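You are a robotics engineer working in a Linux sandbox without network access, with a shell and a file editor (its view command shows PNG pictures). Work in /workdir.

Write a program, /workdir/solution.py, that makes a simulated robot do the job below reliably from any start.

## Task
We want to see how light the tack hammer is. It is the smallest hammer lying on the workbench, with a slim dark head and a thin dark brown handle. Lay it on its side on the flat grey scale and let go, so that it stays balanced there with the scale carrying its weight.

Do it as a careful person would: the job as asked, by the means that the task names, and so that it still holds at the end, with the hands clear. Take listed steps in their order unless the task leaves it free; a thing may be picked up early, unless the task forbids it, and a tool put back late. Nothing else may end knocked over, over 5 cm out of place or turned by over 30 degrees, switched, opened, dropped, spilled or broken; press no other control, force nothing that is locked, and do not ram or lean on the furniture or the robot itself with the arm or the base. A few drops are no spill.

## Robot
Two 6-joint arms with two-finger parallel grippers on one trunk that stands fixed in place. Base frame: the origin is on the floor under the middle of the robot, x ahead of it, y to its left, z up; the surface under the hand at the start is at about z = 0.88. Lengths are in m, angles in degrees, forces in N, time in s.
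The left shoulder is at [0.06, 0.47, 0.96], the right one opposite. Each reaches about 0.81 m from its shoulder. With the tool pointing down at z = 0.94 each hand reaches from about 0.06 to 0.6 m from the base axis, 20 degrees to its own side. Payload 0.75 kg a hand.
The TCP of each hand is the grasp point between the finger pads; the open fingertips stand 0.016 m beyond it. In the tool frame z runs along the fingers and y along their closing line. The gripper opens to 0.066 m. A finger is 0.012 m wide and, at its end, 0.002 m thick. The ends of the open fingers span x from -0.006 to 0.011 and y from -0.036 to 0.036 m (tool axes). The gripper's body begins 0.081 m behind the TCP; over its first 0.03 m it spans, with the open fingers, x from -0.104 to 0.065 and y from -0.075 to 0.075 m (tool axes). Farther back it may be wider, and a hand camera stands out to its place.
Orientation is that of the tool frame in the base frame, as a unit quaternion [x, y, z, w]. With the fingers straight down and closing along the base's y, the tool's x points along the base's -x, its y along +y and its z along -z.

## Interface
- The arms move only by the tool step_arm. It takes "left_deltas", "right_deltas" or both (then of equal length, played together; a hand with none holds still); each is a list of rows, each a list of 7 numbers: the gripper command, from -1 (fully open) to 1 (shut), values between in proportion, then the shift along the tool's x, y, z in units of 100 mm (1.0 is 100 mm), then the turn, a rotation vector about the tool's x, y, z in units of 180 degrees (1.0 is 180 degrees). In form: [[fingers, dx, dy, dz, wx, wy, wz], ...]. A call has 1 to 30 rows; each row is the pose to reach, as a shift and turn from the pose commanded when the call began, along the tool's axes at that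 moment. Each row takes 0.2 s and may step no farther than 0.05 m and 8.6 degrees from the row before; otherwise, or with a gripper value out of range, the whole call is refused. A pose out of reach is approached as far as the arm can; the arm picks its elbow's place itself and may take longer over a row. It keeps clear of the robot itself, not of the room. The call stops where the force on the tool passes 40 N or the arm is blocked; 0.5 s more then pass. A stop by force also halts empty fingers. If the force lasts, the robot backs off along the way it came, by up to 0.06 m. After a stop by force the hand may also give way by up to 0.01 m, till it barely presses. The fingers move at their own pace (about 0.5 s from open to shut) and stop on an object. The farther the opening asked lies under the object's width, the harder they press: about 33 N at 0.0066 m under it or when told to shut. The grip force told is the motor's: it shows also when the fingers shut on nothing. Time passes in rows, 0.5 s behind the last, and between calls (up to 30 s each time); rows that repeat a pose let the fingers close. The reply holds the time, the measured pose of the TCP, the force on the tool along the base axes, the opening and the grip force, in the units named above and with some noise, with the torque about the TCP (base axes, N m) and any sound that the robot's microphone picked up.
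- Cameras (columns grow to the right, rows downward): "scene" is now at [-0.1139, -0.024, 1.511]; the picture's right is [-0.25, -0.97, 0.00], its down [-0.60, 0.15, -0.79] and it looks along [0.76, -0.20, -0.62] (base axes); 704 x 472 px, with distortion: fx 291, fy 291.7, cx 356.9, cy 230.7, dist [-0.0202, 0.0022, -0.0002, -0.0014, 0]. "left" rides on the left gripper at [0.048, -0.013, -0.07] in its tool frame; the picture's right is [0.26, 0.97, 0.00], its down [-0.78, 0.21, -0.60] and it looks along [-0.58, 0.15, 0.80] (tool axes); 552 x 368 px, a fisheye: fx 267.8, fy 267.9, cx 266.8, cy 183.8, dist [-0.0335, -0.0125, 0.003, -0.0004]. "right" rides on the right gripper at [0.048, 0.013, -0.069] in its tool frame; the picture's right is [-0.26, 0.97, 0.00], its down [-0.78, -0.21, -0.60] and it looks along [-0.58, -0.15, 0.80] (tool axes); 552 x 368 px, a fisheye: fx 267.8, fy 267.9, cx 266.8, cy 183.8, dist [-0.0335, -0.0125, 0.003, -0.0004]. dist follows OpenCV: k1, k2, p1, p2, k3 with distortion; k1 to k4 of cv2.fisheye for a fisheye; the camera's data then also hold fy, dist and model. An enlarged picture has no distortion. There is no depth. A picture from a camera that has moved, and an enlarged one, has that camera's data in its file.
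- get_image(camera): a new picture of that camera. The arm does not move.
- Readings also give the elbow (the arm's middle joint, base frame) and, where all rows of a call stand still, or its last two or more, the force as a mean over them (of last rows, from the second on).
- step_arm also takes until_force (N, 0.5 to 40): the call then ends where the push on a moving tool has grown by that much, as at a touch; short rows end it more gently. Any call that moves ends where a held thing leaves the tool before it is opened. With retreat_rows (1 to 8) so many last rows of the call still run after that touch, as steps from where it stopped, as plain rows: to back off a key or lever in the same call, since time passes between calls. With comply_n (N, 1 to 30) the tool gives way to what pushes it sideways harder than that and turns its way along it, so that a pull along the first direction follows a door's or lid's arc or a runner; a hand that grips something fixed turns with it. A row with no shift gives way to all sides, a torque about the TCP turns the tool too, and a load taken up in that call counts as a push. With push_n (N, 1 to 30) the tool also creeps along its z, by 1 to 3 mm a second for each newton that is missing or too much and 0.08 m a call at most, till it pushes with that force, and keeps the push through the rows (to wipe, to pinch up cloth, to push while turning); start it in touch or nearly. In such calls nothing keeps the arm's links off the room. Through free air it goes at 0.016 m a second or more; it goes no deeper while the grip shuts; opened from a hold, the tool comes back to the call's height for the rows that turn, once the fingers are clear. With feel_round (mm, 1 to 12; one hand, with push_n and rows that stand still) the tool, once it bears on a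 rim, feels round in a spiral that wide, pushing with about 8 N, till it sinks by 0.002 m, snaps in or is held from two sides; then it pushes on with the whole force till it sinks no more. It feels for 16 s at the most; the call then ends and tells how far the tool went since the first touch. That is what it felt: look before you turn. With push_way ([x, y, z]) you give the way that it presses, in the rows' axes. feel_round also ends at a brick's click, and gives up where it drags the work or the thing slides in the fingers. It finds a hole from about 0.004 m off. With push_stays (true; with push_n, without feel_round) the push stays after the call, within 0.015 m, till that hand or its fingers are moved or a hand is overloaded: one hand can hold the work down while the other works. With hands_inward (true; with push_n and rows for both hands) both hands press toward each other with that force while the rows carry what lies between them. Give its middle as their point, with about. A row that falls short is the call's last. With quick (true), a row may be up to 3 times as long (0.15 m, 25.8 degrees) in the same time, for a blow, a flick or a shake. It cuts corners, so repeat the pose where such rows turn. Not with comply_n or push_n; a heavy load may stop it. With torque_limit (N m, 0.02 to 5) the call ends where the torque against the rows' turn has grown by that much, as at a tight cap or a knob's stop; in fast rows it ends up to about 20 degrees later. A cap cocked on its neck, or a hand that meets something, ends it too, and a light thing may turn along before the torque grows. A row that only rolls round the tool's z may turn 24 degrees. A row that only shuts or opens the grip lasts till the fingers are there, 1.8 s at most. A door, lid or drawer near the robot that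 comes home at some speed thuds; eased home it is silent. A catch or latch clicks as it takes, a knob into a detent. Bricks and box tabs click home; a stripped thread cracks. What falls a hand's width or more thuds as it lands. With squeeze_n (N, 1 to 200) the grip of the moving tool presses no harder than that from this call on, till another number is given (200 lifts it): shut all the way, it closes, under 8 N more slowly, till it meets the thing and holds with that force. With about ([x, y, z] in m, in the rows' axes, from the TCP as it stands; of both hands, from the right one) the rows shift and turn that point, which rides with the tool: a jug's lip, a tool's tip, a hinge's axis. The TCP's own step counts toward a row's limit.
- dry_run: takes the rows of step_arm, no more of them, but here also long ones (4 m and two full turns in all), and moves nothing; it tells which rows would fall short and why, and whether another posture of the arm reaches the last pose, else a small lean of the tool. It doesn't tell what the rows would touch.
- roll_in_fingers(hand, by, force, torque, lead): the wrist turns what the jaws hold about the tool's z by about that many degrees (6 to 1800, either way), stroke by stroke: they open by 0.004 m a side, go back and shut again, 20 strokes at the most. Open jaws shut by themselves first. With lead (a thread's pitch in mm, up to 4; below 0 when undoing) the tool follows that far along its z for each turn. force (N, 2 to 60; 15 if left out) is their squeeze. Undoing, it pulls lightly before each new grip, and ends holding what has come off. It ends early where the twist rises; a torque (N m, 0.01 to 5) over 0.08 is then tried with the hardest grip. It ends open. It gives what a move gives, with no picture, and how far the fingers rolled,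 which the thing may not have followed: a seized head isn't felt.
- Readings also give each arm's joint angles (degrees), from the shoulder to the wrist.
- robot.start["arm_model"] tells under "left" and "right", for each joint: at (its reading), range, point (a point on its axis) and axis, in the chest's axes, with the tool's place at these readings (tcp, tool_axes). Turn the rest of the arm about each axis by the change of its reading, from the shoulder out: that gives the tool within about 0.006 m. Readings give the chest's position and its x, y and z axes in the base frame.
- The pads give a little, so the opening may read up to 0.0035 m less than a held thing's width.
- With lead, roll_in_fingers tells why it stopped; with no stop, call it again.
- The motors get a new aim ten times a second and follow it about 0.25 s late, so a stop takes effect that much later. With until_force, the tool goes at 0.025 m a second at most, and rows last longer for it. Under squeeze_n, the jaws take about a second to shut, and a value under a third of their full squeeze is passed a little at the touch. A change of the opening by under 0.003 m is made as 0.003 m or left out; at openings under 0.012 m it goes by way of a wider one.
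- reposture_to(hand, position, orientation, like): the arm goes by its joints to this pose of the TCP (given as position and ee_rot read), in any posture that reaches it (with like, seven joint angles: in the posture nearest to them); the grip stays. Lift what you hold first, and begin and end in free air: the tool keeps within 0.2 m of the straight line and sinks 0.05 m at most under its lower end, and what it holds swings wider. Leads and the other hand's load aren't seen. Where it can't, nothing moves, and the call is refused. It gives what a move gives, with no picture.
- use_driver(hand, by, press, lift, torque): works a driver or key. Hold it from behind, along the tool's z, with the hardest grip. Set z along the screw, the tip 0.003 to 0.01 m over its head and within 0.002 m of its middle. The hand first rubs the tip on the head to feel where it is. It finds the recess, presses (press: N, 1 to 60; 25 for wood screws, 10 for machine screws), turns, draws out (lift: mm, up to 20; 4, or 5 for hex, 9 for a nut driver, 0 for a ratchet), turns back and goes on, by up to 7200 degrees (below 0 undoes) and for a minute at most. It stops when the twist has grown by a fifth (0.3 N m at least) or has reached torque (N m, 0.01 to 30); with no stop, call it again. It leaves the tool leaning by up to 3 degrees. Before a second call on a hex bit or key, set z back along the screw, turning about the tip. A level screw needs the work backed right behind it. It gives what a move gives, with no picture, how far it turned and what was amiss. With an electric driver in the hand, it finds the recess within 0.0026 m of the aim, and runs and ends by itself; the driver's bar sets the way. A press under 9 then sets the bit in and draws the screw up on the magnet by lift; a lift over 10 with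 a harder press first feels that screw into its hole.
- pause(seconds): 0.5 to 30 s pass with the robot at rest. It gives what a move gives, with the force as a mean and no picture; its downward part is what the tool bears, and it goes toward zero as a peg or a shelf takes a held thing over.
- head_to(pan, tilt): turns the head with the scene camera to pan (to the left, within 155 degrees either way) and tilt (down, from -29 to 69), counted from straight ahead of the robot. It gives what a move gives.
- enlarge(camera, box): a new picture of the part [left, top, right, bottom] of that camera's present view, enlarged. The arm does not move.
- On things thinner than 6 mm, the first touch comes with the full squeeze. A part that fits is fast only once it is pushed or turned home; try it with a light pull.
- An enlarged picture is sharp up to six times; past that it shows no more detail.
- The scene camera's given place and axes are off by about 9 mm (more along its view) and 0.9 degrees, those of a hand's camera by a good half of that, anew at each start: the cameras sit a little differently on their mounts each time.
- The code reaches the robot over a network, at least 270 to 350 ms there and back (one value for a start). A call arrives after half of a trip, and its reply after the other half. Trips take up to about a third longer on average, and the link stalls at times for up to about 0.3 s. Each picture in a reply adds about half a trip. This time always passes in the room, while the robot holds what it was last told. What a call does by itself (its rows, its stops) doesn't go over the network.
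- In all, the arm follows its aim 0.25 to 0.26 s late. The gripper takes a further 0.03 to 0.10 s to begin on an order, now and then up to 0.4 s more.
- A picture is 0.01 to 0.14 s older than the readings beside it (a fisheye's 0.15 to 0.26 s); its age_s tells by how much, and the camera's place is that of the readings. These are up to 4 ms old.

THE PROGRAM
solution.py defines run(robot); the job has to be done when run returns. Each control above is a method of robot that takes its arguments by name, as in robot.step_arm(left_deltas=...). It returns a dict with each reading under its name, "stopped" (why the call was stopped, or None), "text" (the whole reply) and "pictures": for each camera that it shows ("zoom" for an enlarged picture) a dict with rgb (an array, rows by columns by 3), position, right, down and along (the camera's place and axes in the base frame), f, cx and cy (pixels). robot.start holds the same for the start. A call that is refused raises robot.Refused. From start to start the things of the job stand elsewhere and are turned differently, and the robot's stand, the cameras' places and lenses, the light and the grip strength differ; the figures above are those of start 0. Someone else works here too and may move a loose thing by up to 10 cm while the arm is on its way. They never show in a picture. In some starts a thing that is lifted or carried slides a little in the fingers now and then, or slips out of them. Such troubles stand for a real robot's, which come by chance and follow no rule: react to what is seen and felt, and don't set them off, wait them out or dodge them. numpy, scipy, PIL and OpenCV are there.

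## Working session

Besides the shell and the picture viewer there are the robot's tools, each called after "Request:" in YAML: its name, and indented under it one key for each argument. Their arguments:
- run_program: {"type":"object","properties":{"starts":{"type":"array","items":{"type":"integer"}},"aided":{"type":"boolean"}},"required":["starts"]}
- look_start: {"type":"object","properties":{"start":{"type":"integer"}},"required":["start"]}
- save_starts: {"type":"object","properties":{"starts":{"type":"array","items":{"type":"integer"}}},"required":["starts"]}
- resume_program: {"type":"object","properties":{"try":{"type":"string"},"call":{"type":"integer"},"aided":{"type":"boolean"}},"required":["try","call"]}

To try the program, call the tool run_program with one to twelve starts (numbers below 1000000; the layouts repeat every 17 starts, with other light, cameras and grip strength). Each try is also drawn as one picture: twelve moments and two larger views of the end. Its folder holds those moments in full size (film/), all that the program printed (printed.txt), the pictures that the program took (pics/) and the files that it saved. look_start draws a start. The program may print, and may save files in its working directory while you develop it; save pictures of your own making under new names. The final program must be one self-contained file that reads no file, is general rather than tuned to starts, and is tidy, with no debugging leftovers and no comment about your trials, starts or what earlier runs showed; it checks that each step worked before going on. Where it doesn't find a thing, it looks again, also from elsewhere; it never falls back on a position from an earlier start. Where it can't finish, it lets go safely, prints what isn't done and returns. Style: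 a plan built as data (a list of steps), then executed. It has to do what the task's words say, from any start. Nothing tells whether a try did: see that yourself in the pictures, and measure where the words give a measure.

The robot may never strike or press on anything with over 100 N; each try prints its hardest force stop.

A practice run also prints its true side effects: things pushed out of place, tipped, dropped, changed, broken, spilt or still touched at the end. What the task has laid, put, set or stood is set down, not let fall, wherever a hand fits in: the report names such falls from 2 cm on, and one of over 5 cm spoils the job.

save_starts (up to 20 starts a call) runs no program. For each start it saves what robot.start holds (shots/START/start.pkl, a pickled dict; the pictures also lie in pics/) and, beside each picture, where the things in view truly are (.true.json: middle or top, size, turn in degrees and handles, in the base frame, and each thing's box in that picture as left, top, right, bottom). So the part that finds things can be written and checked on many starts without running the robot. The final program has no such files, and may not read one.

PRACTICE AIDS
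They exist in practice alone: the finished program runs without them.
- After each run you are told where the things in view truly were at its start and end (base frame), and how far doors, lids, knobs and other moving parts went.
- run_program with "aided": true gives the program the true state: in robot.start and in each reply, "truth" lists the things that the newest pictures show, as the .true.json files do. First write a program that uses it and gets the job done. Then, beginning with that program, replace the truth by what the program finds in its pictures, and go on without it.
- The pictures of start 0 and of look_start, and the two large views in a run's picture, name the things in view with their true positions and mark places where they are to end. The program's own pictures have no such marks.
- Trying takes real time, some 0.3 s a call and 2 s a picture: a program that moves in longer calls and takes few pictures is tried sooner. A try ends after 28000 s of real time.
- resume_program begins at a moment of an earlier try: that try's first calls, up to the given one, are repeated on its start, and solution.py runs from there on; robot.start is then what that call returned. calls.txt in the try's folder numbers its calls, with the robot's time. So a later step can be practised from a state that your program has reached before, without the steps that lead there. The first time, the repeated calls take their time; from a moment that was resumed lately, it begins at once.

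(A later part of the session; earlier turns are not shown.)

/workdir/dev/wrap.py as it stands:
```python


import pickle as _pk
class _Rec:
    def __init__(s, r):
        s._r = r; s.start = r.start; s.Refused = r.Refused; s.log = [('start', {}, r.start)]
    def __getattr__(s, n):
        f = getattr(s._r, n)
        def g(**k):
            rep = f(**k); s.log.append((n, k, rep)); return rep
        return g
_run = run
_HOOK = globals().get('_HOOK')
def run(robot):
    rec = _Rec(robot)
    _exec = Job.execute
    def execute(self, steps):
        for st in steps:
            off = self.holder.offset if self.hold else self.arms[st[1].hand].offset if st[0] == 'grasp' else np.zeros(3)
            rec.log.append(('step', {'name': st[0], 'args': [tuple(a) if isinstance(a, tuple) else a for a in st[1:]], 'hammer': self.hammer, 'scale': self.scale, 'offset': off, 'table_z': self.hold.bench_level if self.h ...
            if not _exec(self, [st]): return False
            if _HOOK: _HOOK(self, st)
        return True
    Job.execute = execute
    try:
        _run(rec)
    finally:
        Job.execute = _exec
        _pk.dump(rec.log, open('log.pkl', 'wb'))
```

View /tmp/ends16.png

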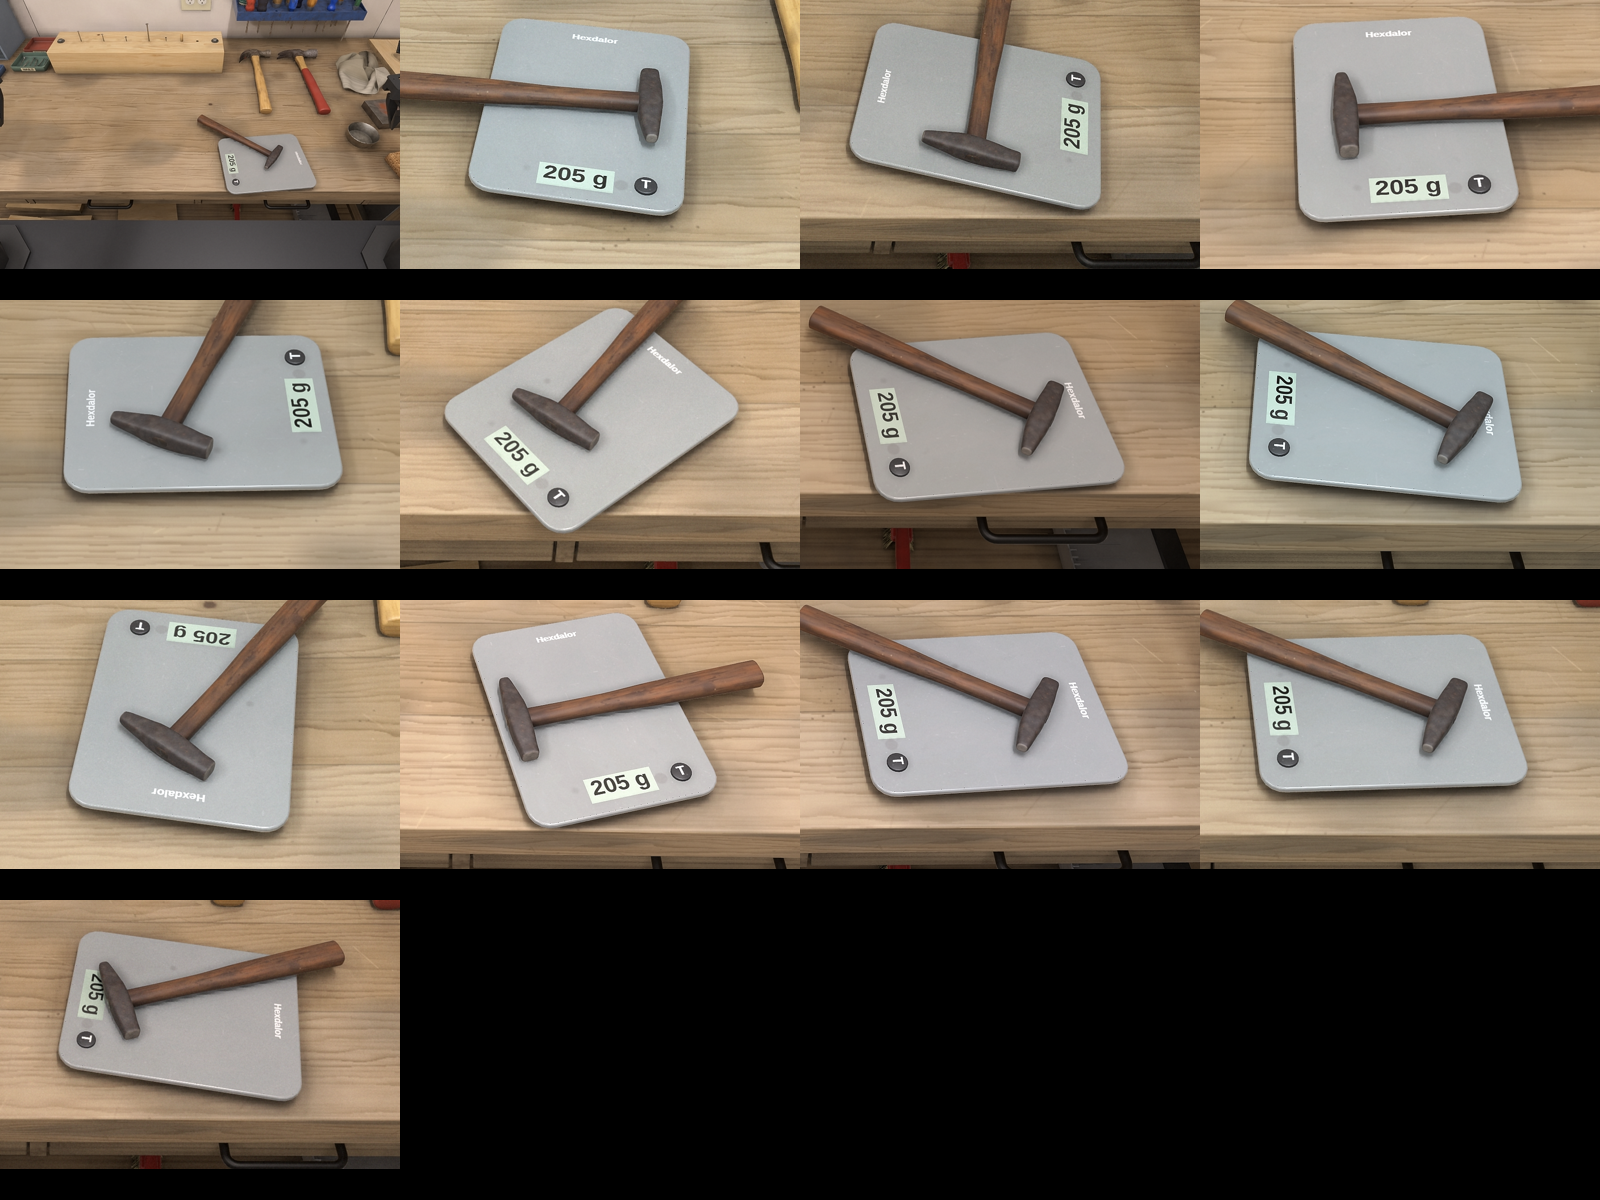

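Request:
run_program:
  starts: [312,313,314,315,316,4117,5230,6341,7455,8568,9679,10783]
  aided: false

```text
start 312: the program ran to its end; ended at 186 s after 150 calls; force stops 0; side effects: none; picture: runs/017_start312/film.png
truly, at the start (base frame, m): tack hammer middle [0.542, 0.123, 0.89], turned -90.0 degrees; bench scale middle [0.466, -0.066, 0.889], turned -82.0 degrees; bench scale tare button middle [0.389, -0.133, 0.899], slid to -0.0 (shut 0.0, open 0.002); measuring tool drawer middle [0.479, 0.19, 0.746], slid to 0.0 (shut 0.0, open 0.36); finishing tool drawer middle [0.479, -0.31, 0.746], slid to 0.0 (shut 0.0, open 0.36); oil dish middle [0.395, -0.515, 0.894], turned -90.0 degrees; half-driven nail middle [0.77, 0.27, 0.97], turned -90.0 degrees; started spike middle [0.77, 0.11, 0.991], turned -90.0 degrees; tall nail middle [0.77, 0.35, 0.982], turned -90.0 degrees
truly, at the end (base frame, m): tack hammer middle [0.541, -0.032, 0.907], turned -60.0 degrees; bench scale middle [0.466, -0.066, 0.889], turned -82.0 degrees; oil dish middle [0.395, -0.515, 0.894], turned -90.0 degrees; sanding block middle [0.305, -0.61, 0.895], turned -78.0 degrees; steel bench block middle [0.485, -0.63, 0.892], turned -84.0 degrees; bench scale tare button middle [0.389, -0.133, 0.899], slid to -0.0 (shut 0.0, open 0.002); vice jaw middle [0.235, -0.8, 0.949], slid to 0.0 (shut 0.0, open 0.08); finishing tool drawer middle [0.479, -0.31, 0.746], slid to 0.0 (shut 0.0, open 0.36); vice screw bar middle [0.16, -0.8, 0.926], turned to 0.0 degrees (shut 0.0, open 200.0)
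truly, parts that move: bench scale tare button slides from 0 (shut) to 2 (open) mm: -0 at the start, -0 to -0 on the way, -0 at the end; measuring tool drawer slides from 0 (shut) to 360 (open) mm: 0 at the start, 0 to 0 on the way, 0 at the end; finishing tool drawer slides from 0 (shut) to 360 (open) mm: 0 at the start, 0 to 0 on the way, 0 at the end; vice jaw slides from 0 (shut) to 80 (open) mm: 0 at the start, 0 to 0 on the way, 0 at the end; vice screw bar turns from 0 (shut) to 200 (open) degrees: 0 at the start, 0 to 0 on the way, 0 at the end
done: the tack hammer lies on the scale

start 313: the program ran to its end; ended at 91 s after 72 calls; force stops 0; side effects: none; picture: runs/017_start313/film.png
truly, at the start (base frame, m): tack hammer middle [0.542, 0.173, 0.89], turned -90.0 degrees; bench scale middle [0.487, -0.015, 0.889], turned -62.0 degrees; bench scale tare button middle [0.437, -0.104, 0.899], slid to -0.0 (shut 0.0, open 0.002); measuring tool drawer middle [0.479, 0.24, 0.746], slid to 0.0 (shut 0.0, open 0.36); finishing tool drawer middle [0.479, -0.26, 0.746], slid to 0.0 (shut 0.0, open 0.36); oil dish middle [0.395, -0.465, 0.894], turned -90.0 degrees
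truly, at the end (base frame, m): tack hammer middle [0.531, -0.068, 0.907], turned -137.0 degrees; bench scale middle [0.487, -0.015, 0.889], turned -62.0 degrees; oil dish middle [0.395, -0.465, 0.894], turned -90.0 degrees; sanding block middle [0.305, -0.56, 0.895], turned -78.0 degrees; steel bench block middle [0.485, -0.58, 0.892], turned -84.0 degrees; vice jaw middle [0.235, -0.75, 0.949], slid to 0.0 (shut 0.0, open 0.08); vice screw bar middle [0.16, -0.75, 0.926], turned to 0.0 degrees (shut 0.0, open 200.0); bench scale tare button middle [0.437, -0.104, 0.899], slid to -0.0 (shut 0.0, open 0.002); finishing tool drawer middle [0.479, -0.26, 0.746], slid to 0.0 (shut 0.0, open 0.36); measuring tool drawer middle [0.479, 0.24, 0.746], slid to 0.0 (shut 0.0, open 0.36); pine block middle [0.56, -0.73, 0.924], turned -94.0 degrees
truly, parts that move: bench scale tare button slides from 0 (shut) to 2 (open) mm: -0 at the start, -0 to -0 on the way, -0 at the end; measuring tool drawer slides from 0 (shut) to 360 (open) mm: 0 at the start, 0 to 0 on the way, 0 at the end; finishing tool drawer slides from 0 (shut) to 360 (open) mm: 0 at the start, 0 to 0 on the way, 0 at the end; vice jaw slides from 0 (shut) to 80 (open) mm: 0 at the start, 0 to 0 on the way, 0 at the end; vice screw bar turns from 0 (shut) to 200 (open) degrees: 0 at the start, 0 to 0 on the way, 0 at the end
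done: the tack hammer lies on the scale

start 314: the program ran to its end; ended at 102 s after 77 calls; force stops 0; side effects: none; picture: runs/017_start314/film.png
truly, at the start (base frame, m): tack hammer middle [0.542, 0.173, 0.89], turned -90.0 degrees; bench scale middle [0.397, 0.005, 0.889], turned -85.0 degrees; bench scale tare button middle [0.317, -0.058, 0.899], slid to -0.0 (shut 0.0, open 0.002); finishing tool drawer middle [0.479, -0.26, 0.746], slid to 0.0 (shut 0.0, open 0.36); oil dish middle [0.395, -0.465, 0.894], turned -90.0 degrees
truly, at the end (base frame, m): tack hammer middle [0.412, -0.055, 0.907], turned -174.0 degrees; bench scale middle [0.397, 0.005, 0.889], turned -85.0 degrees; oil dish middle [0.395, -0.465, 0.894], turned -90.0 degrees; sanding block middle [0.305, -0.56, 0.895], turned -78.0 degrees; steel bench block middle [0.485, -0.58, 0.892], turned -84.0 degrees; vice jaw middle [0.235, -0.75, 0.949], slid to 0.0 (shut 0.0, open 0.08); vice screw bar middle [0.16, -0.75, 0.926], turned to 0.0 degrees (shut 0.0, open 200.0); bench scale tare button middle [0.317, -0.058, 0.899], slid to -0.0 (shut 0.0, open 0.002); finishing tool drawer middle [0.479, -0.26, 0.746], slid to 0.0 (shut 0.0, open 0.36); measuring tool drawer middle [0.479, 0.24, 0.746], slid to 0.0 (shut 0.0, open 0.36); pine block middle [0.56, -0.73, 0.924], turned -94.0 degrees
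truly, parts that move: bench scale tare button slides from 0 (shut) to 2 (open) mm: -0 at the start, -0 to -0 on the way, -0 at the end; finishing tool drawer slides from 0 (shut) to 360 (open) mm: 0 at the start, 0 to 0 on the way, 0 at the end; vice jaw slides from 0 (shut) to 80 (open) mm: 0 at the start, 0 to 0 on the way, 0 at the end; vice screw bar turns from 0 (shut) to 200 (open) degrees: 0 at the start, 0 to 0 on the way, 0 at the end; measuring tool drawer slides from 0 (shut) to 360 (open) mm: 0 at the start, 0 to 0 on the way, 0 at the end
done: the tack hammer lies on the scale

start 315: the program ran to its end; ended at 87 s after 67 calls; force stops 0; side effects: none; picture: runs/017_start315/film.png
truly, at the start (base frame, m): tack hammer middle [0.542, 0.123, 0.89], turned -90.0 degrees; bench scale middle [0.318, -0.038, 0.889], turned -2.0 degrees; bench scale tare button middle [0.37, -0.126, 0.899], slid to -0.0 (shut 0.0, open 0.002); tack tray middle [0.56, 0.7, 0.891], turned -90.0 degrees; gripping tool drawer middle [0.479, 0.69, 0.746], slid to 0.0 (shut 0.0, open 0.36); measuring tool drawer middle [0.479, 0.19, 0.746], slid to 0.0 (shut 0.0, open 0.36); dowel middle [0.674, 0.713, 0.889], turned 89.0 degrees; finishing tool drawer middle [0.479, -0.31, 0.746], slid to 0.0 (shut 0.0, open 0.36); dowel middle [0.674, 0.659, 0.889], turned 99.0 degrees; dowel tray middle [0.68, 0.7, 0.891], turned -90.0 degrees; dowel middle [0.686, 0.74, 0.889], turned 84.0 degrees; dowel middle [0.686, 0.686, 0.889], turned 94.0 degrees
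truly, at the end (base frame, m): tack hammer middle [0.38, -0.049, 0.907], turned -91.0 degrees; bench scale middle [0.318, -0.038, 0.889], turned -2.0 degrees; oil dish middle [0.395, -0.515, 0.894], turned -90.0 degrees; sanding block middle [0.305, -0.61, 0.895], turned -78.0 degrees; steel bench block middle [0.485, -0.63, 0.892], turned -84.0 degrees; bench scale tare button middle [0.37, -0.126, 0.899], slid to -0.0 (shut 0.0, open 0.002); vice jaw middle [0.235, -0.8, 0.949], slid to 0.0 (shut 0.0, open 0.08); finishing tool drawer middle [0.479, -0.31, 0.746], slid to 0.0 (shut 0.0, open 0.36); vice screw bar middle [0.16, -0.8, 0.926], turned to 0.0 degrees (shut 0.0, open 200.0); tack tray middle [0.56, 0.7, 0.891], turned -90.0 degrees
truly, parts that move: bench scale tare button slides from 0 (shut) to 2 (open) mm: -0 at the start, -0 to -0 on the way, -0 at the end; gripping tool drawer slides from 0 (shut) to 360 (open) mm: 0 at the start, 0 to 0 on the way, 0 at the end; measuring tool drawer slides from 0 (shut) to 360 (open) mm: 0 at the start, 0 to 0 on the way, 0 at the end; finishing tool drawer slides from 0 (shut) to 360 (open) mm: 0 at the start, 0 to 0 on the way, 0 at the end; vice jaw slides from 0 (shut) to 80 (open) mm: 0 at the start, 0 to 0 on the way, 0 at the end; vice screw bar turns from 0 (shut) to 200 (open) degrees: 0 at the start, 0 to 0 on the way, 0 at the end
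done: the tack hammer lies on the scale

start 316: the program ran to its end; ended at 178 s after 137 calls; force stops 0; side effects: none; picture: runs/017_start316/film.png
truly, at the start (base frame, m): tack hammer middle [0.592, 0.073, 0.89], turned -90.0 degrees; bench scale middle [0.421, -0.206, 0.889], turned 5.0 degrees; bench scale tare button middle [0.484, -0.287, 0.899], slid to -0.0 (shut 0.0, open 0.002); tack tray middle [0.61, 0.65, 0.891], turned -90.0 degrees; gripping tool drawer middle [0.529, 0.64, 0.746], slid to 0.0 (shut 0.0, open 0.36); finishing tool drawer middle [0.529, -0.36, 0.746], slid to 0.0 (shut 0.0, open 0.36); oil dish middle [0.445, -0.565, 0.894], turned -90.0 degrees; dowel middle [0.724, 0.663, 0.889], turned 89.0 degrees; dowel middle [0.724, 0.609, 0.889], turned 99.0 degrees; dowel tray middle [0.73, 0.65, 0.891], turned -90.0 degrees; dowel middle [0.736, 0.69, 0.889], turned 84.0 degrees; dowel middle [0.736, 0.636, 0.889], turned 94.0 degrees
truly, at the end (base frame, m): tack hammer middle [0.486, -0.197, 0.907], turned -84.0 degrees; bench scale middle [0.421, -0.206, 0.889], turned 5.0 degrees; oil dish middle [0.445, -0.565, 0.894], turned -90.0 degrees; bench scale tare button middle [0.484, -0.287, 0.899], slid to -0.0 (shut 0.0, open 0.002); sanding block middle [0.355, -0.66, 0.895], turned -78.0 degrees; steel bench block middle [0.535, -0.68, 0.892], turned -84.0 degrees; finishing tool drawer middle [0.529, -0.36, 0.746], slid to 0.0 (shut 0.0, open 0.36); vice jaw middle [0.285, -0.85, 0.949], slid to 0.0 (shut 0.0, open 0.08); tack tray middle [0.61, 0.65, 0.891], turned -90.0 degrees
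truly, parts that move: bench scale tare button slides from 0 (shut) to 2 (open) mm: -0 at the start, -0 to -0 on the way, -0 at the end; gripping tool drawer slides from 0 (shut) to 360 (open) mm: 0 at the start, 0 to 0 on the way, 0 at the end; finishing tool drawer slides from 0 (shut) to 360 (open) mm: 0 at the start, 0 to 0 on the way, 0 at the end; measuring tool drawer slides from 0 (shut) to 360 (open) mm: 0 at the start, 0 to 0 on the way, 0 at the end; vice jaw slides from 0 (shut) to 80 (open) mm: 0 at the start, 0 to 0 on the way, 0 at the end
done: the tack hammer lies on the scale

start 4117: the program ran to its end; ended at 186 s after 151 calls; force stops 0; side effects: none; picture: runs/017_start4117/film.png
truly, at the start (base frame, m): tack hammer middle [0.542, 0.123, 0.89], turned -90.0 degrees; bench scale middle [0.341, -0.218, 0.889], turned -177.0 degrees; bench scale tare button middle [0.281, -0.135, 0.899], slid to -0.0 (shut 0.0, open 0.002); tack tray middle [0.56, 0.7, 0.891], turned -90.0 degrees; gripping tool drawer middle [0.479, 0.69, 0.746], slid to 0.0 (shut 0.0, open 0.36); dowel middle [0.674, 0.713, 0.889], turned 89.0 degrees; dowel middle [0.674, 0.659, 0.889], turned 99.0 degrees; dowel tray middle [0.68, 0.7, 0.891], turned -90.0 degrees; dowel middle [0.686, 0.686, 0.889], turned 94.0 degrees; dowel middle [0.686, 0.74, 0.889], turned 84.0 degrees; finishing tool drawer middle [0.479, -0.31, 0.746], slid to 0.0 (shut 0.0, open 0.36); oil dish middle [0.395, -0.515, 0.894], turned -90.0 degrees
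truly, at the end (base frame, m): tack hammer middle [0.382, -0.181, 0.908], turned -29.0 degrees; bench scale middle [0.341, -0.218, 0.889], turned -177.0 degrees; oil dish middle [0.395, -0.515, 0.894], turned -90.0 degrees; sanding block middle [0.305, -0.61, 0.895], turned -78.0 degrees; bench scale tare button middle [0.281, -0.135, 0.899], slid to -0.0 (shut 0.0, open 0.002); steel bench block middle [0.485, -0.63, 0.892], turned -84.0 degrees; vice jaw middle [0.235, -0.8, 0.949], slid to 0.0 (shut 0.0, open 0.08); finishing tool drawer middle [0.479, -0.31, 0.746], slid to 0.0 (shut 0.0, open 0.36); vice screw bar middle [0.16, -0.8, 0.926], turned to 0.0 degrees (shut 0.0, open 200.0); tack tray middle [0.56, 0.7, 0.891], turned -90.0 degrees
truly, parts that move: bench scale tare button slides from 0 (shut) to 2 (open) mm: -0 at the start, -0 to -0 on the way, -0 at the end; gripping tool drawer slides from 0 (shut) to 360 (open) mm: 0 at the start, 0 to 0 on the way, 0 at the end; finishing tool drawer slides from 0 (shut) to 360 (open) mm: 0 at the start, 0 to 0 on the way, 0 at the end; measuring tool drawer slides from 0 (shut) to 360 (open) mm: 0 at the start, 0 to 0 on the way, 0 at the end; vice jaw slides from 0 (shut) to 80 (open) mm: 0 at the start, 0 to 0 on the way, 0 at the end; vice screw bar turns from 0 (shut) to 200 (open) degrees: 0 at the start, 0 to 0 on the way, 0 at the end
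done: the tack hammer lies on the scale

start 5230: the program ran to its end; ended at 183 s after 153 calls; force stops 1, the hardest at 40 N; side effects: none; picture: runs/017_start5230/film.png
truly, at the start (base frame, m): tack hammer middle [0.592, 0.073, 0.89], turned -90.0 degrees; bench scale middle [0.534, -0.115, 0.889], turned -100.0 degrees; bench scale tare button middle [0.44, -0.154, 0.899], slid to -0.0 (shut 0.0, open 0.002); tack tray middle [0.61, 0.65, 0.891], turned -90.0 degrees; gripping tool drawer middle [0.529, 0.64, 0.746], slid to 0.0 (shut 0.0, open 0.36); finishing tool drawer middle [0.529, -0.36, 0.746], slid to 0.0 (shut 0.0, open 0.36); oil dish middle [0.445, -0.565, 0.894], turned -90.0 degrees; dowel middle [0.724, 0.663, 0.889], turned 89.0 degrees; dowel tray middle [0.73, 0.65, 0.891], turned -90.0 degrees; dowel middle [0.736, 0.69, 0.889], turned 84.0 degrees; dowel middle [0.724, 0.609, 0.889], turned 99.0 degrees; dowel middle [0.736, 0.636, 0.889], turned 94.0 degrees
truly, at the end (base frame, m): tack hammer middle [0.537, -0.052, 0.907], turned -7.0 degrees; bench scale middle [0.534, -0.115, 0.889], turned -100.0 degrees; oil dish middle [0.445, -0.565, 0.894], turned -90.0 degrees; sanding block middle [0.355, -0.66, 0.895], turned -78.0 degrees; bench scale tare button middle [0.44, -0.154, 0.899], slid to -0.0 (shut 0.0, open 0.002); steel bench block middle [0.535, -0.68, 0.892], turned -84.0 degrees; finishing tool drawer middle [0.529, -0.36, 0.746], slid to 0.0 (shut 0.0, open 0.36); tack tray middle [0.61, 0.65, 0.891], turned -90.0 degrees; vice jaw middle [0.285, -0.85, 0.949], slid to 0.0 (shut 0.0, open 0.08)
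truly, parts that move: bench scale tare button slides from 0 (shut) to 2 (open) mm: -0 at the start, -0 to -0 on the way, -0 at the end; gripping tool drawer slides from 0 (shut) to 360 (open) mm: 0 at the start, 0 to 0 on the way, 0 at the end; finishing tool drawer slides from 0 (shut) to 360 (open) mm: 0 at the start, 0 to 0 on the way, 0 at the end; vice jaw slides from 0 (shut) to 80 (open) mm: 0 at the start, 0 to 0 on the way, 0 at the end; measuring tool drawer slides from 0 (shut) to 360 (open) mm: 0 at the start, 0 to 0 on the way, 0 at the end
stopped in row 3 (right hand): the force on the tool passed its limit at 40 N (the readings are from after the stop); the commanded pose is now the measured one
done: the tack hammer lies on the scale

start 6341: the program ran to its end; ended at 194 s after 150 calls; force stops 0; side effects: none; picture: runs/017_start6341/film.png
truly, at the start (base frame, m): tack hammer middle [0.592, 0.173, 0.89], turned -90.0 degrees; bench scale middle [0.386, -0.181, 0.889], turned 173.0 degrees; bench scale tare button middle [0.341, -0.089, 0.899], slid to -0.0 (shut 0.0, open 0.002); tack tray middle [0.61, 0.75, 0.891], turned -90.0 degrees; gripping tool drawer middle [0.529, 0.74, 0.746], slid to 0.0 (shut 0.0, open 0.36); dowel middle [0.724, 0.709, 0.889], turned 99.0 degrees; dowel middle [0.724, 0.763, 0.889], turned 89.0 degrees; dowel tray middle [0.73, 0.75, 0.891], turned -90.0 degrees; dowel middle [0.736, 0.736, 0.889], turned 94.0 degrees; dowel middle [0.736, 0.79, 0.889], turned 84.0 degrees; finishing tool drawer middle [0.529, -0.26, 0.746], slid to 0.0 (shut 0.0, open 0.36); oil dish middle [0.445, -0.465, 0.894], turned -90.0 degrees
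truly, at the end (base frame, m): tack hammer middle [0.421, -0.147, 0.908], turned -36.0 degrees; bench scale middle [0.386, -0.181, 0.889], turned 173.0 degrees; sanding block middle [0.355, -0.56, 0.895], turned -78.0 degrees; oil dish middle [0.445, -0.465, 0.894], turned -90.0 degrees; vice jaw middle [0.285, -0.75, 0.949], slid to 0.0 (shut 0.0, open 0.08); steel bench block middle [0.535, -0.58, 0.892], turned -84.0 degrees; vice screw bar middle [0.21, -0.75, 0.926], turned to 0.0 degrees (shut 0.0, open 200.0); bench scale tare button middle [0.341, -0.089, 0.899], slid to -0.0 (shut 0.0, open 0.002); finishing tool drawer middle [0.529, -0.26, 0.746], slid to 0.0 (shut 0.0, open 0.36)
truly, parts that move: bench scale tare button slides from 0 (shut) to 2 (open) mm: -0 at the start, -0 to -0 on the way, -0 at the end; gripping tool drawer slides from 0 (shut) to 360 (open) mm: 0 at the start, 0 to 0 on the way, 0 at the end; finishing tool drawer slides from 0 (shut) to 360 (open) mm: 0 at the start, 0 to 0 on the way, 0 at the end; vice jaw slides from 0 (shut) to 80 (open) mm: 0 at the start, 0 to 0 on the way, 0 at the end; vice screw bar turns from 0 (shut) to 200 (open) degrees: 0 at the start, 0 to 0 on the way, 0 at the end; measuring tool drawer slides from 0 (shut) to 360 (open) mm: 0 at the start, 0 to 0 on the way, 0 at the end
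done: the tack hammer lies on the scale

start 7455: the program ran to its end; ended at 93 s after 68 calls; force stops 0; side effects: none; picture: runs/017_start7455/film.png
truly, at the start (base frame, m): tack hammer middle [0.542, 0.123, 0.89], turned -90.0 degrees; bench scale middle [0.318, -0.038, 0.889], turned -2.0 degrees; bench scale tare button middle [0.37, -0.126, 0.899], slid to -0.0 (shut 0.0, open 0.002); measuring tool drawer middle [0.479, 0.19, 0.746], slid to 0.0 (shut 0.0, open 0.36)
truly, at the end (base frame, m): tack hammer middle [0.376, -0.038, 0.907], turned -90.0 degrees; bench scale middle [0.318, -0.038, 0.889], turned -2.0 degrees; oil dish middle [0.395, -0.515, 0.894], turned -90.0 degrees; sanding block middle [0.305, -0.61, 0.895], turned -78.0 degrees; steel bench block middle [0.485, -0.63, 0.892], turned -84.0 degrees; bench scale tare button middle [0.37, -0.126, 0.899], slid to -0.0 (shut 0.0, open 0.002); vice jaw middle [0.235, -0.8, 0.949], slid to 0.0 (shut 0.0, open 0.08); finishing tool drawer middle [0.479, -0.31, 0.746], slid to 0.0 (shut 0.0, open 0.36); vice screw bar middle [0.16, -0.8, 0.926], turned to 0.0 degrees (shut 0.0, open 200.0); tack tray middle [0.56, 0.7, 0.891], turned -90.0 degrees
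truly, parts that move: bench scale tare button slides from 0 (shut) to 2 (open) mm: -0 at the start, -0 to -0 on the way, -0 at the end; measuring tool drawer slides from 0 (shut) to 360 (open) mm: 0 at the start, 0 to 0 on the way, 0 at the end; finishing tool drawer slides from 0 (shut) to 360 (open) mm: 0 at the start, 0 to 0 on the way, 0 at the end; vice jaw slides from 0 (shut) to 80 (open) mm: 0 at the start, 0 to 0 on the way, 0 at the end; vice screw bar turns from 0 (shut) to 200 (open) degrees: 0 at the start, 0 to 0 on the way, 0 at the end
done: the tack hammer lies on the scale

start 8568: the program ran to its end; ended at 187 s after 150 calls; force stops 0; side effects: none; picture: runs/017_start8568/film.png
truly, at the start (base frame, m): tack hammer middle [0.592, 0.173, 0.89], turned -90.0 degrees; bench scale middle [0.386, -0.181, 0.889], turned 173.0 degrees; bench scale tare button middle [0.341, -0.089, 0.899], slid to -0.0 (shut 0.0, open 0.002); tack tray middle [0.61, 0.75, 0.891], turned -90.0 degrees; gripping tool drawer middle [0.529, 0.74, 0.746], slid to 0.0 (shut 0.0, open 0.36); dowel middle [0.724, 0.709, 0.889], turned 99.0 degrees; dowel middle [0.724, 0.763, 0.889], turned 89.0 degrees; dowel tray middle [0.73, 0.75, 0.891], turned -90.0 degrees; dowel middle [0.736, 0.736, 0.889], turned 94.0 degrees; oil dish middle [0.445, -0.465, 0.894], turned -90.0 degrees; finishing tool drawer middle [0.529, -0.26, 0.746], slid to 0.0 (shut 0.0, open 0.36)
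truly, at the end (base frame, m): tack hammer middle [0.428, -0.15, 0.908], turned -37.0 degrees; bench scale middle [0.386, -0.181, 0.889], turned 173.0 degrees; sanding block middle [0.355, -0.56, 0.895], turned -78.0 degrees; oil dish middle [0.445, -0.465, 0.894], turned -90.0 degrees; vice jaw middle [0.285, -0.75, 0.949], slid to 0.0 (shut 0.0, open 0.08); steel bench block middle [0.535, -0.58, 0.892], turned -84.0 degrees; vice screw bar middle [0.21, -0.75, 0.926], turned to 0.0 degrees (shut 0.0, open 200.0); bench scale tare button middle [0.341, -0.089, 0.899], slid to -0.0 (shut 0.0, open 0.002); finishing tool drawer middle [0.529, -0.26, 0.746], slid to 0.0 (shut 0.0, open 0.36)
truly, parts that move: bench scale tare button slides from 0 (shut) to 2 (open) mm: -0 at the start, -0 to -0 on the way, -0 at the end; gripping tool drawer slides from 0 (shut) to 360 (open) mm: 0 at the start, 0 to 0 on the way, 0 at the end; finishing tool drawer slides from 0 (shut) to 360 (open) mm: 0 at the start, 0 to 0 on the way, 0 at the end; vice jaw slides from 0 (shut) to 80 (open) mm: 0 at the start, 0 to 0 on the way, 0 at the end; vice screw bar turns from 0 (shut) to 200 (open) degrees: 0 at the start, 0 to 0 on the way, 0 at the end; measuring tool drawer slides from 0 (shut) to 360 (open) mm: 0 at the start, 0 to 0 on the way, 0 at the end
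done: the tack hammer lies on the scale

start 9679: the program ran to its end; ended at 196 s after 155 calls; force stops 0; side effects: none; picture: runs/017_start9679/film.png
truly, at the start (base frame, m): tack hammer middle [0.542, 0.123, 0.89], turned -90.0 degrees; bench scale middle [0.466, -0.066, 0.889], turned -82.0 degrees; bench scale tare button middle [0.389, -0.133, 0.899], slid to -0.0 (shut 0.0, open 0.002); measuring tool drawer middle [0.479, 0.19, 0.746], slid to 0.0 (shut 0.0, open 0.36); finishing tool drawer middle [0.479, -0.31, 0.746], slid to 0.0 (shut 0.0, open 0.36)
truly, at the end (base frame, m): tack hammer middle [0.536, -0.024, 0.907], turned -60.0 degrees; bench scale middle [0.466, -0.066, 0.889], turned -82.0 degrees; oil dish middle [0.395, -0.515, 0.894], turned -90.0 degrees; sanding block middle [0.305, -0.61, 0.895], turned -78.0 degrees; steel bench block middle [0.485, -0.63, 0.892], turned -84.0 degrees; bench scale tare button middle [0.389, -0.133, 0.899], slid to -0.0 (shut 0.0, open 0.002); vice jaw middle [0.235, -0.8, 0.949], slid to 0.0 (shut 0.0, open 0.08); finishing tool drawer middle [0.479, -0.31, 0.746], slid to 0.0 (shut 0.0, open 0.36); vice screw bar middle [0.16, -0.8, 0.926], turned to 0.0 degrees (shut 0.0, open 200.0); tack tray middle [0.56, 0.7, 0.891], turned -90.0 degrees
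truly, parts that move: bench scale tare button slides from 0 (shut) to 2 (open) mm: -0 at the start, -0 to -0 on the way, -0 at the end; measuring tool drawer slides from 0 (shut) to 360 (open) mm: 0 at the start, 0 to 0 on the way, 0 at the end; finishing tool drawer slides from 0 (shut) to 360 (open) mm: 0 at the start, 0 to 0 on the way, 0 at the end; vice jaw slides from 0 (shut) to 80 (open) mm: 0 at the start, 0 to 0 on the way, 0 at the end; vice screw bar turns from 0 (shut) to 200 (open) degrees: 0 at the start, 0 to 0 on the way, 0 at the end
done: the tack hammer lies on the scale

start 10783: the program ran to its end; ended at 177 s after 145 calls; force stops 0; side effects: none; picture: runs/017_start10783/film.png
truly, at the start (base frame, m): tack hammer middle [0.542, 0.173, 0.89], turned -90.0 degrees; bench scale middle [0.34, -0.147, 0.889], turned 170.0 degrees; bench scale tare button middle [0.301, -0.053, 0.899], slid to -0.0 (shut 0.0, open 0.002); tack tray middle [0.56, 0.75, 0.891], turned -90.0 degrees; finishing tool drawer middle [0.479, -0.26, 0.746], slid to 0.0 (shut 0.0, open 0.36); gripping tool drawer middle [0.479, 0.74, 0.746], slid to 0.0 (shut 0.0, open 0.36); oil dish middle [0.395, -0.465, 0.894], turned -90.0 degrees; dowel middle [0.674, 0.709, 0.889], turned 99.0 degrees; dowel middle [0.674, 0.763, 0.889], turned 89.0 degrees; dowel tray middle [0.68, 0.75, 0.891], turned -90.0 degrees; dowel middle [0.686, 0.736, 0.889], turned 94.0 degrees; dowel middle [0.686, 0.79, 0.889], turned 84.0 degrees
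truly, at the end (base frame, m): tack hammer middle [0.395, -0.105, 0.907], turned -45.0 degrees; bench scale middle [0.34, -0.147, 0.889], turned 170.0 degrees; oil dish middle [0.395, -0.465, 0.894], turned -90.0 degrees; sanding block middle [0.305, -0.56, 0.895], turned -78.0 degrees; steel bench block middle [0.485, -0.58, 0.892], turned -84.0 degrees; vice jaw middle [0.235, -0.75, 0.949], slid to 0.0 (shut 0.0, open 0.08); vice screw bar middle [0.16, -0.75, 0.926], turned to 0.0 degrees (shut 0.0, open 200.0); bench scale tare button middle [0.301, -0.053, 0.899], slid to -0.0 (shut 0.0, open 0.002); finishing tool drawer middle [0.479, -0.26, 0.746], slid to 0.0 (shut 0.0, open 0.36); measuring tool drawer middle [0.479, 0.24, 0.746], slid to 0.0 (shut 0.0, open 0.36); pine block middle [0.56, -0.73, 0.924], turned -94.0 degrees
truly, parts that move: bench scale tare button slides from 0 (shut) to 2 (open) mm: -0 at the start, -0 to -0 on the way, -0 at the end; finishing tool drawer slides from 0 (shut) to 360 (open) mm: 0 at the start, 0 to 0 on the way, 0 at the end; gripping tool drawer slides from 0 (shut) to 360 (open) mm: 0 at the start, 0 to 0 on the way, 0 at the end; vice jaw slides from 0 (shut) to 80 (open) mm: 0 at the start, 0 to 0 on the way, 0 at the end; vice screw bar turns from 0 (shut) to 200 (open) degrees: 0 at the start, 0 to 0 on the way, 0 at the end; measuring tool drawer slides from 0 (shut) to 360 (open) mm: 0 at the start, 0 to 0 on the way, 0 at the end
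done: the tack hammer lies on the scale
```

View /workdir/runs/017_start5230/film.png

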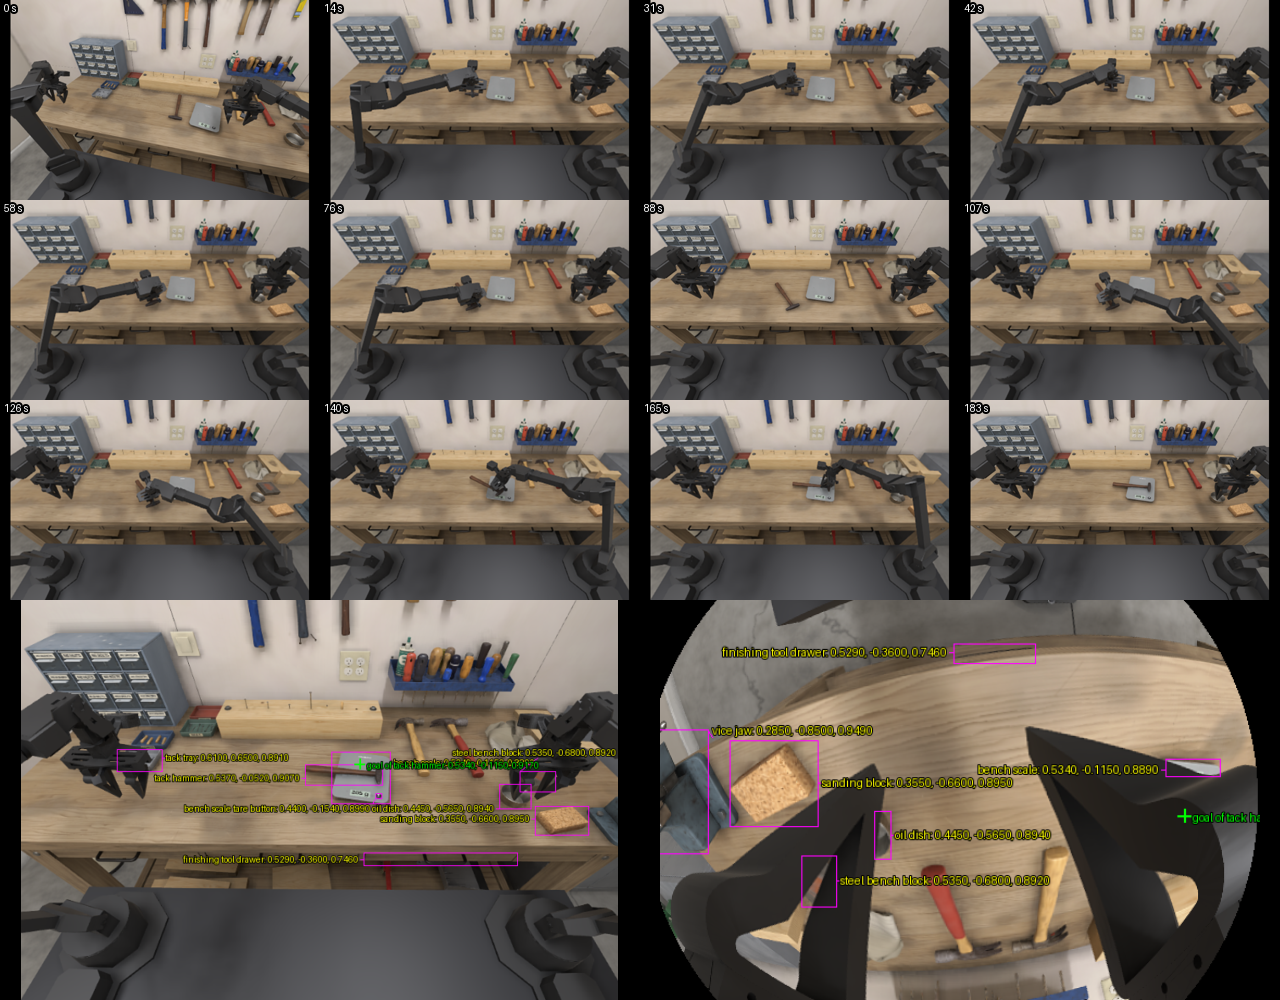

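```bash
cd /workdir && sed -n 70,160p runs/017_start5230/calls.txt | tr '\n' ';'; echo; ls runs/017_start5230/pics | grep png | tr '\n' ' '; cat dev/trace.py; cat dev/main.py dev/wrap.py > solution.py
```

```text
70 82.1 s step_arm;71 83.5 s step_arm;72 86.5 s step_arm;73 87.8 s head_to;74 88.1 s get_image;75 88.5 s enlarge;76 92.1 s step_arm;77 96.1 s step_arm;78 97.4 s pause;79 97.7 s get_image;80 98.2 s enlarge;81 99.9 s step_arm;82 101.2 s pause;83 101.4 s get_image;84 102.0 s enlarge;85 103.7 s step_arm;86 104.9 s step_arm;87 105.9 s step_arm;88 106.9 s step_arm;89 107.9 s step_arm;90 108.9 s step_arm;91 109.9 s step_arm;92 110.9 s step_arm;93 111.9 s step_arm;94 112.9 s step_arm;95 113.9 s step_arm;96 114.8 s step_arm;97 115.8 s step_arm;98 116.8 s step_arm;99 117.8 s step_arm;100 118.8 s step_arm;101 119.8 s step_arm;102 120.8 s step_arm;103 121.8 s step_arm;104 123.6 s step_arm;105 125.9 s step_arm;106 127.0 s step_arm;107 128.4 s step_arm;108 130.1 s step_arm;109 131.5 s step_arm;110 132.7 s step_arm;111 133.9 s step_arm;112 135.1 s step_arm;113 136.3 s step_arm;114 137.5 s step_arm;115 138.7 s step_arm;116 139.8 s step_arm;117 141.0 s step_arm;118 142.2 s step_arm;119 143.4 s step_arm;120 144.7 s step_arm;121 145.9 s step_arm;122 147.1 s step_arm;123 148.3 s step_arm;124 149.5 s step_arm;125 149.8 s enlarge;126 151.3 s step_arm;127 152.4 s step_arm;128 153.4 s step_arm;129 154.4 s step_arm;130 155.4 s step_arm;131 156.4 s step_arm;132 157.4 s step_arm;133 158.4 s step_arm;134 159.4 s step_arm;135 160.4 s step_arm;136 161.4 s step_arm;137 162.4 s step_arm;138 163.4 s step_arm;139 164.4 s step_arm;140 165.3 s step_arm;141 166.3 s step_arm;142 167.3 s step_arm;143 168.3 s step_arm;144 169.3 s step_arm;145 170.9 s step_arm;146 172.5 s step_arm;147 173.7 s step_arm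;148 175.1 s step_arm;149 178.3 s step_arm;150 179.6 s head_to;151 179.9 s get_image;152 180.3 s enlarge;153 182.3 s enlarge;
000_left.png 000_right.png 000_scene.png 005_scene.png 006_zoom.png 011_left.png 012_zoom.png 015_left.png 017_zoom.png 050_zoom.png 089_scene.png 090_zoom.png 095_right.png 096_zoom.png 099_right.png 101_zoom.png 149_zoom.png 178_scene.png 179_zoom.png 180_zoom.png import sys,pickle; sys.path.insert(0,'/workdir/dev')
import numpy as np
from scipy.spatial.transform import Rotation as R
np.set_printoptions(precision=1, suppress=True, linewidth=200, floatmode='fixed')
def trace(path,only=None,t0=0,t1=1e9):
    log=pickle.load(open(f'/workdir/runs/{path}/log.pkl','rb')); last=dict(log[0][2]); step=None; i=0
    for n,k,r in log[1:]:
        if n=='step':
            step=k['name']
            if (not only or step in only) and t0<=last['t']<=t1: print('==',step,[a for a in k['args'] if isinstance(a,tuple)],'off',k['offset']*(1000,1000,57.3),'tz',round(k['table_z'],4))
            continue
        i+=1
        if n=='step_arm':
            h='left' if 'left_deltas' in k else 'right'; rows=np.array(k[h+'_deltas']); rot=R.from_quat(last[h+'_ee_rot'])
            d=rot.apply(rows[-1,1:4])*100; p=np.array(r[h+'_position']); got=(p-last[h+'_position'])*1000
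            e=(R.from_quat(r[h+'_ee_rot'])*R.from_quat([0,1,0,0]).inv()).as_euler('ZXY',degrees=True)
            if (not only or step in only) and t0<=r['t']<=t1: print(f"{i} {r['t']:.0f} {h[0]} n{len(rows)} cmd{d} got{got} p{np.round(p*1000).astype(int)} e{np.round(e).astype(int)} F{np.round(r[h+'_ft_force']).astype(int)} w{r[h+'_grip_width']*1000:.1f}",'STOP' if r['stopped'] else '', r.get('sound',''))
        last.update(r)
if __name__=='__main__':
    a=sys.argv; trace(a[1],a[2].split(',') if len(a)>2 and a[2]!='-' else None,*map(float,a[3:]))
```

Request:
run_program:
  starts: [5230]

```text
start 5230: the program ran to its end; ended at 184 s after 154 calls; force stops 0; side effects: none; picture: runs/018_start5230/film.png
truly, at the start (base frame, m): tack hammer middle [0.592, 0.073, 0.89], turned -90.0 degrees; bench scale middle [0.534, -0.115, 0.889], turned -100.0 degrees; bench scale tare button middle [0.44, -0.154, 0.899], slid to -0.0 (shut 0.0, open 0.002); tack tray middle [0.61, 0.65, 0.891], turned -90.0 degrees; gripping tool drawer middle [0.529, 0.64, 0.746], slid to 0.0 (shut 0.0, open 0.36); finishing tool drawer middle [0.529, -0.36, 0.746], slid to 0.0 (shut 0.0, open 0.36); oil dish middle [0.445, -0.565, 0.894], turned -90.0 degrees; dowel middle [0.724, 0.663, 0.889], turned 89.0 degrees; dowel tray middle [0.73, 0.65, 0.891], turned -90.0 degrees; dowel middle [0.736, 0.69, 0.889], turned 84.0 degrees; dowel middle [0.724, 0.609, 0.889], turned 99.0 degrees; dowel middle [0.736, 0.636, 0.889], turned 94.0 degrees
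truly, at the end (base frame, m): tack hammer middle [0.535, -0.054, 0.907], turned -7.0 degrees; bench scale middle [0.534, -0.115, 0.889], turned -100.0 degrees; oil dish middle [0.445, -0.565, 0.894], turned -90.0 degrees; sanding block middle [0.355, -0.66, 0.895], turned -78.0 degrees; bench scale tare button middle [0.44, -0.154, 0.899], slid to -0.0 (shut 0.0, open 0.002); steel bench block middle [0.535, -0.68, 0.892], turned -84.0 degrees; finishing tool drawer middle [0.529, -0.36, 0.746], slid to 0.0 (shut 0.0, open 0.36); vice jaw middle [0.285, -0.85, 0.949], slid to 0.0 (shut 0.0, open 0.08); tack tray middle [0.61, 0.65, 0.891], turned -90.0 degrees
truly, parts that move: bench scale tare button slides from 0 (shut) to 2 (open) mm: -0 at the start, -0 to -0 on the way, -0 at the end; gripping tool drawer slides from 0 (shut) to 360 (open) mm: 0 at the start, 0 to 0 on the way, 0 at the end; finishing tool drawer slides from 0 (shut) to 360 (open) mm: 0 at the start, 0 to 0 on the way, 0 at the end; vice jaw slides from 0 (shut) to 80 (open) mm: 0 at the start, 0 to 0 on the way, 0 at the end; measuring tool drawer slides from 0 (shut) to 360 (open) mm: 0 at the start, 0 to 0 on the way, 0 at the end
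done: the tack hammer lies on the scale
```

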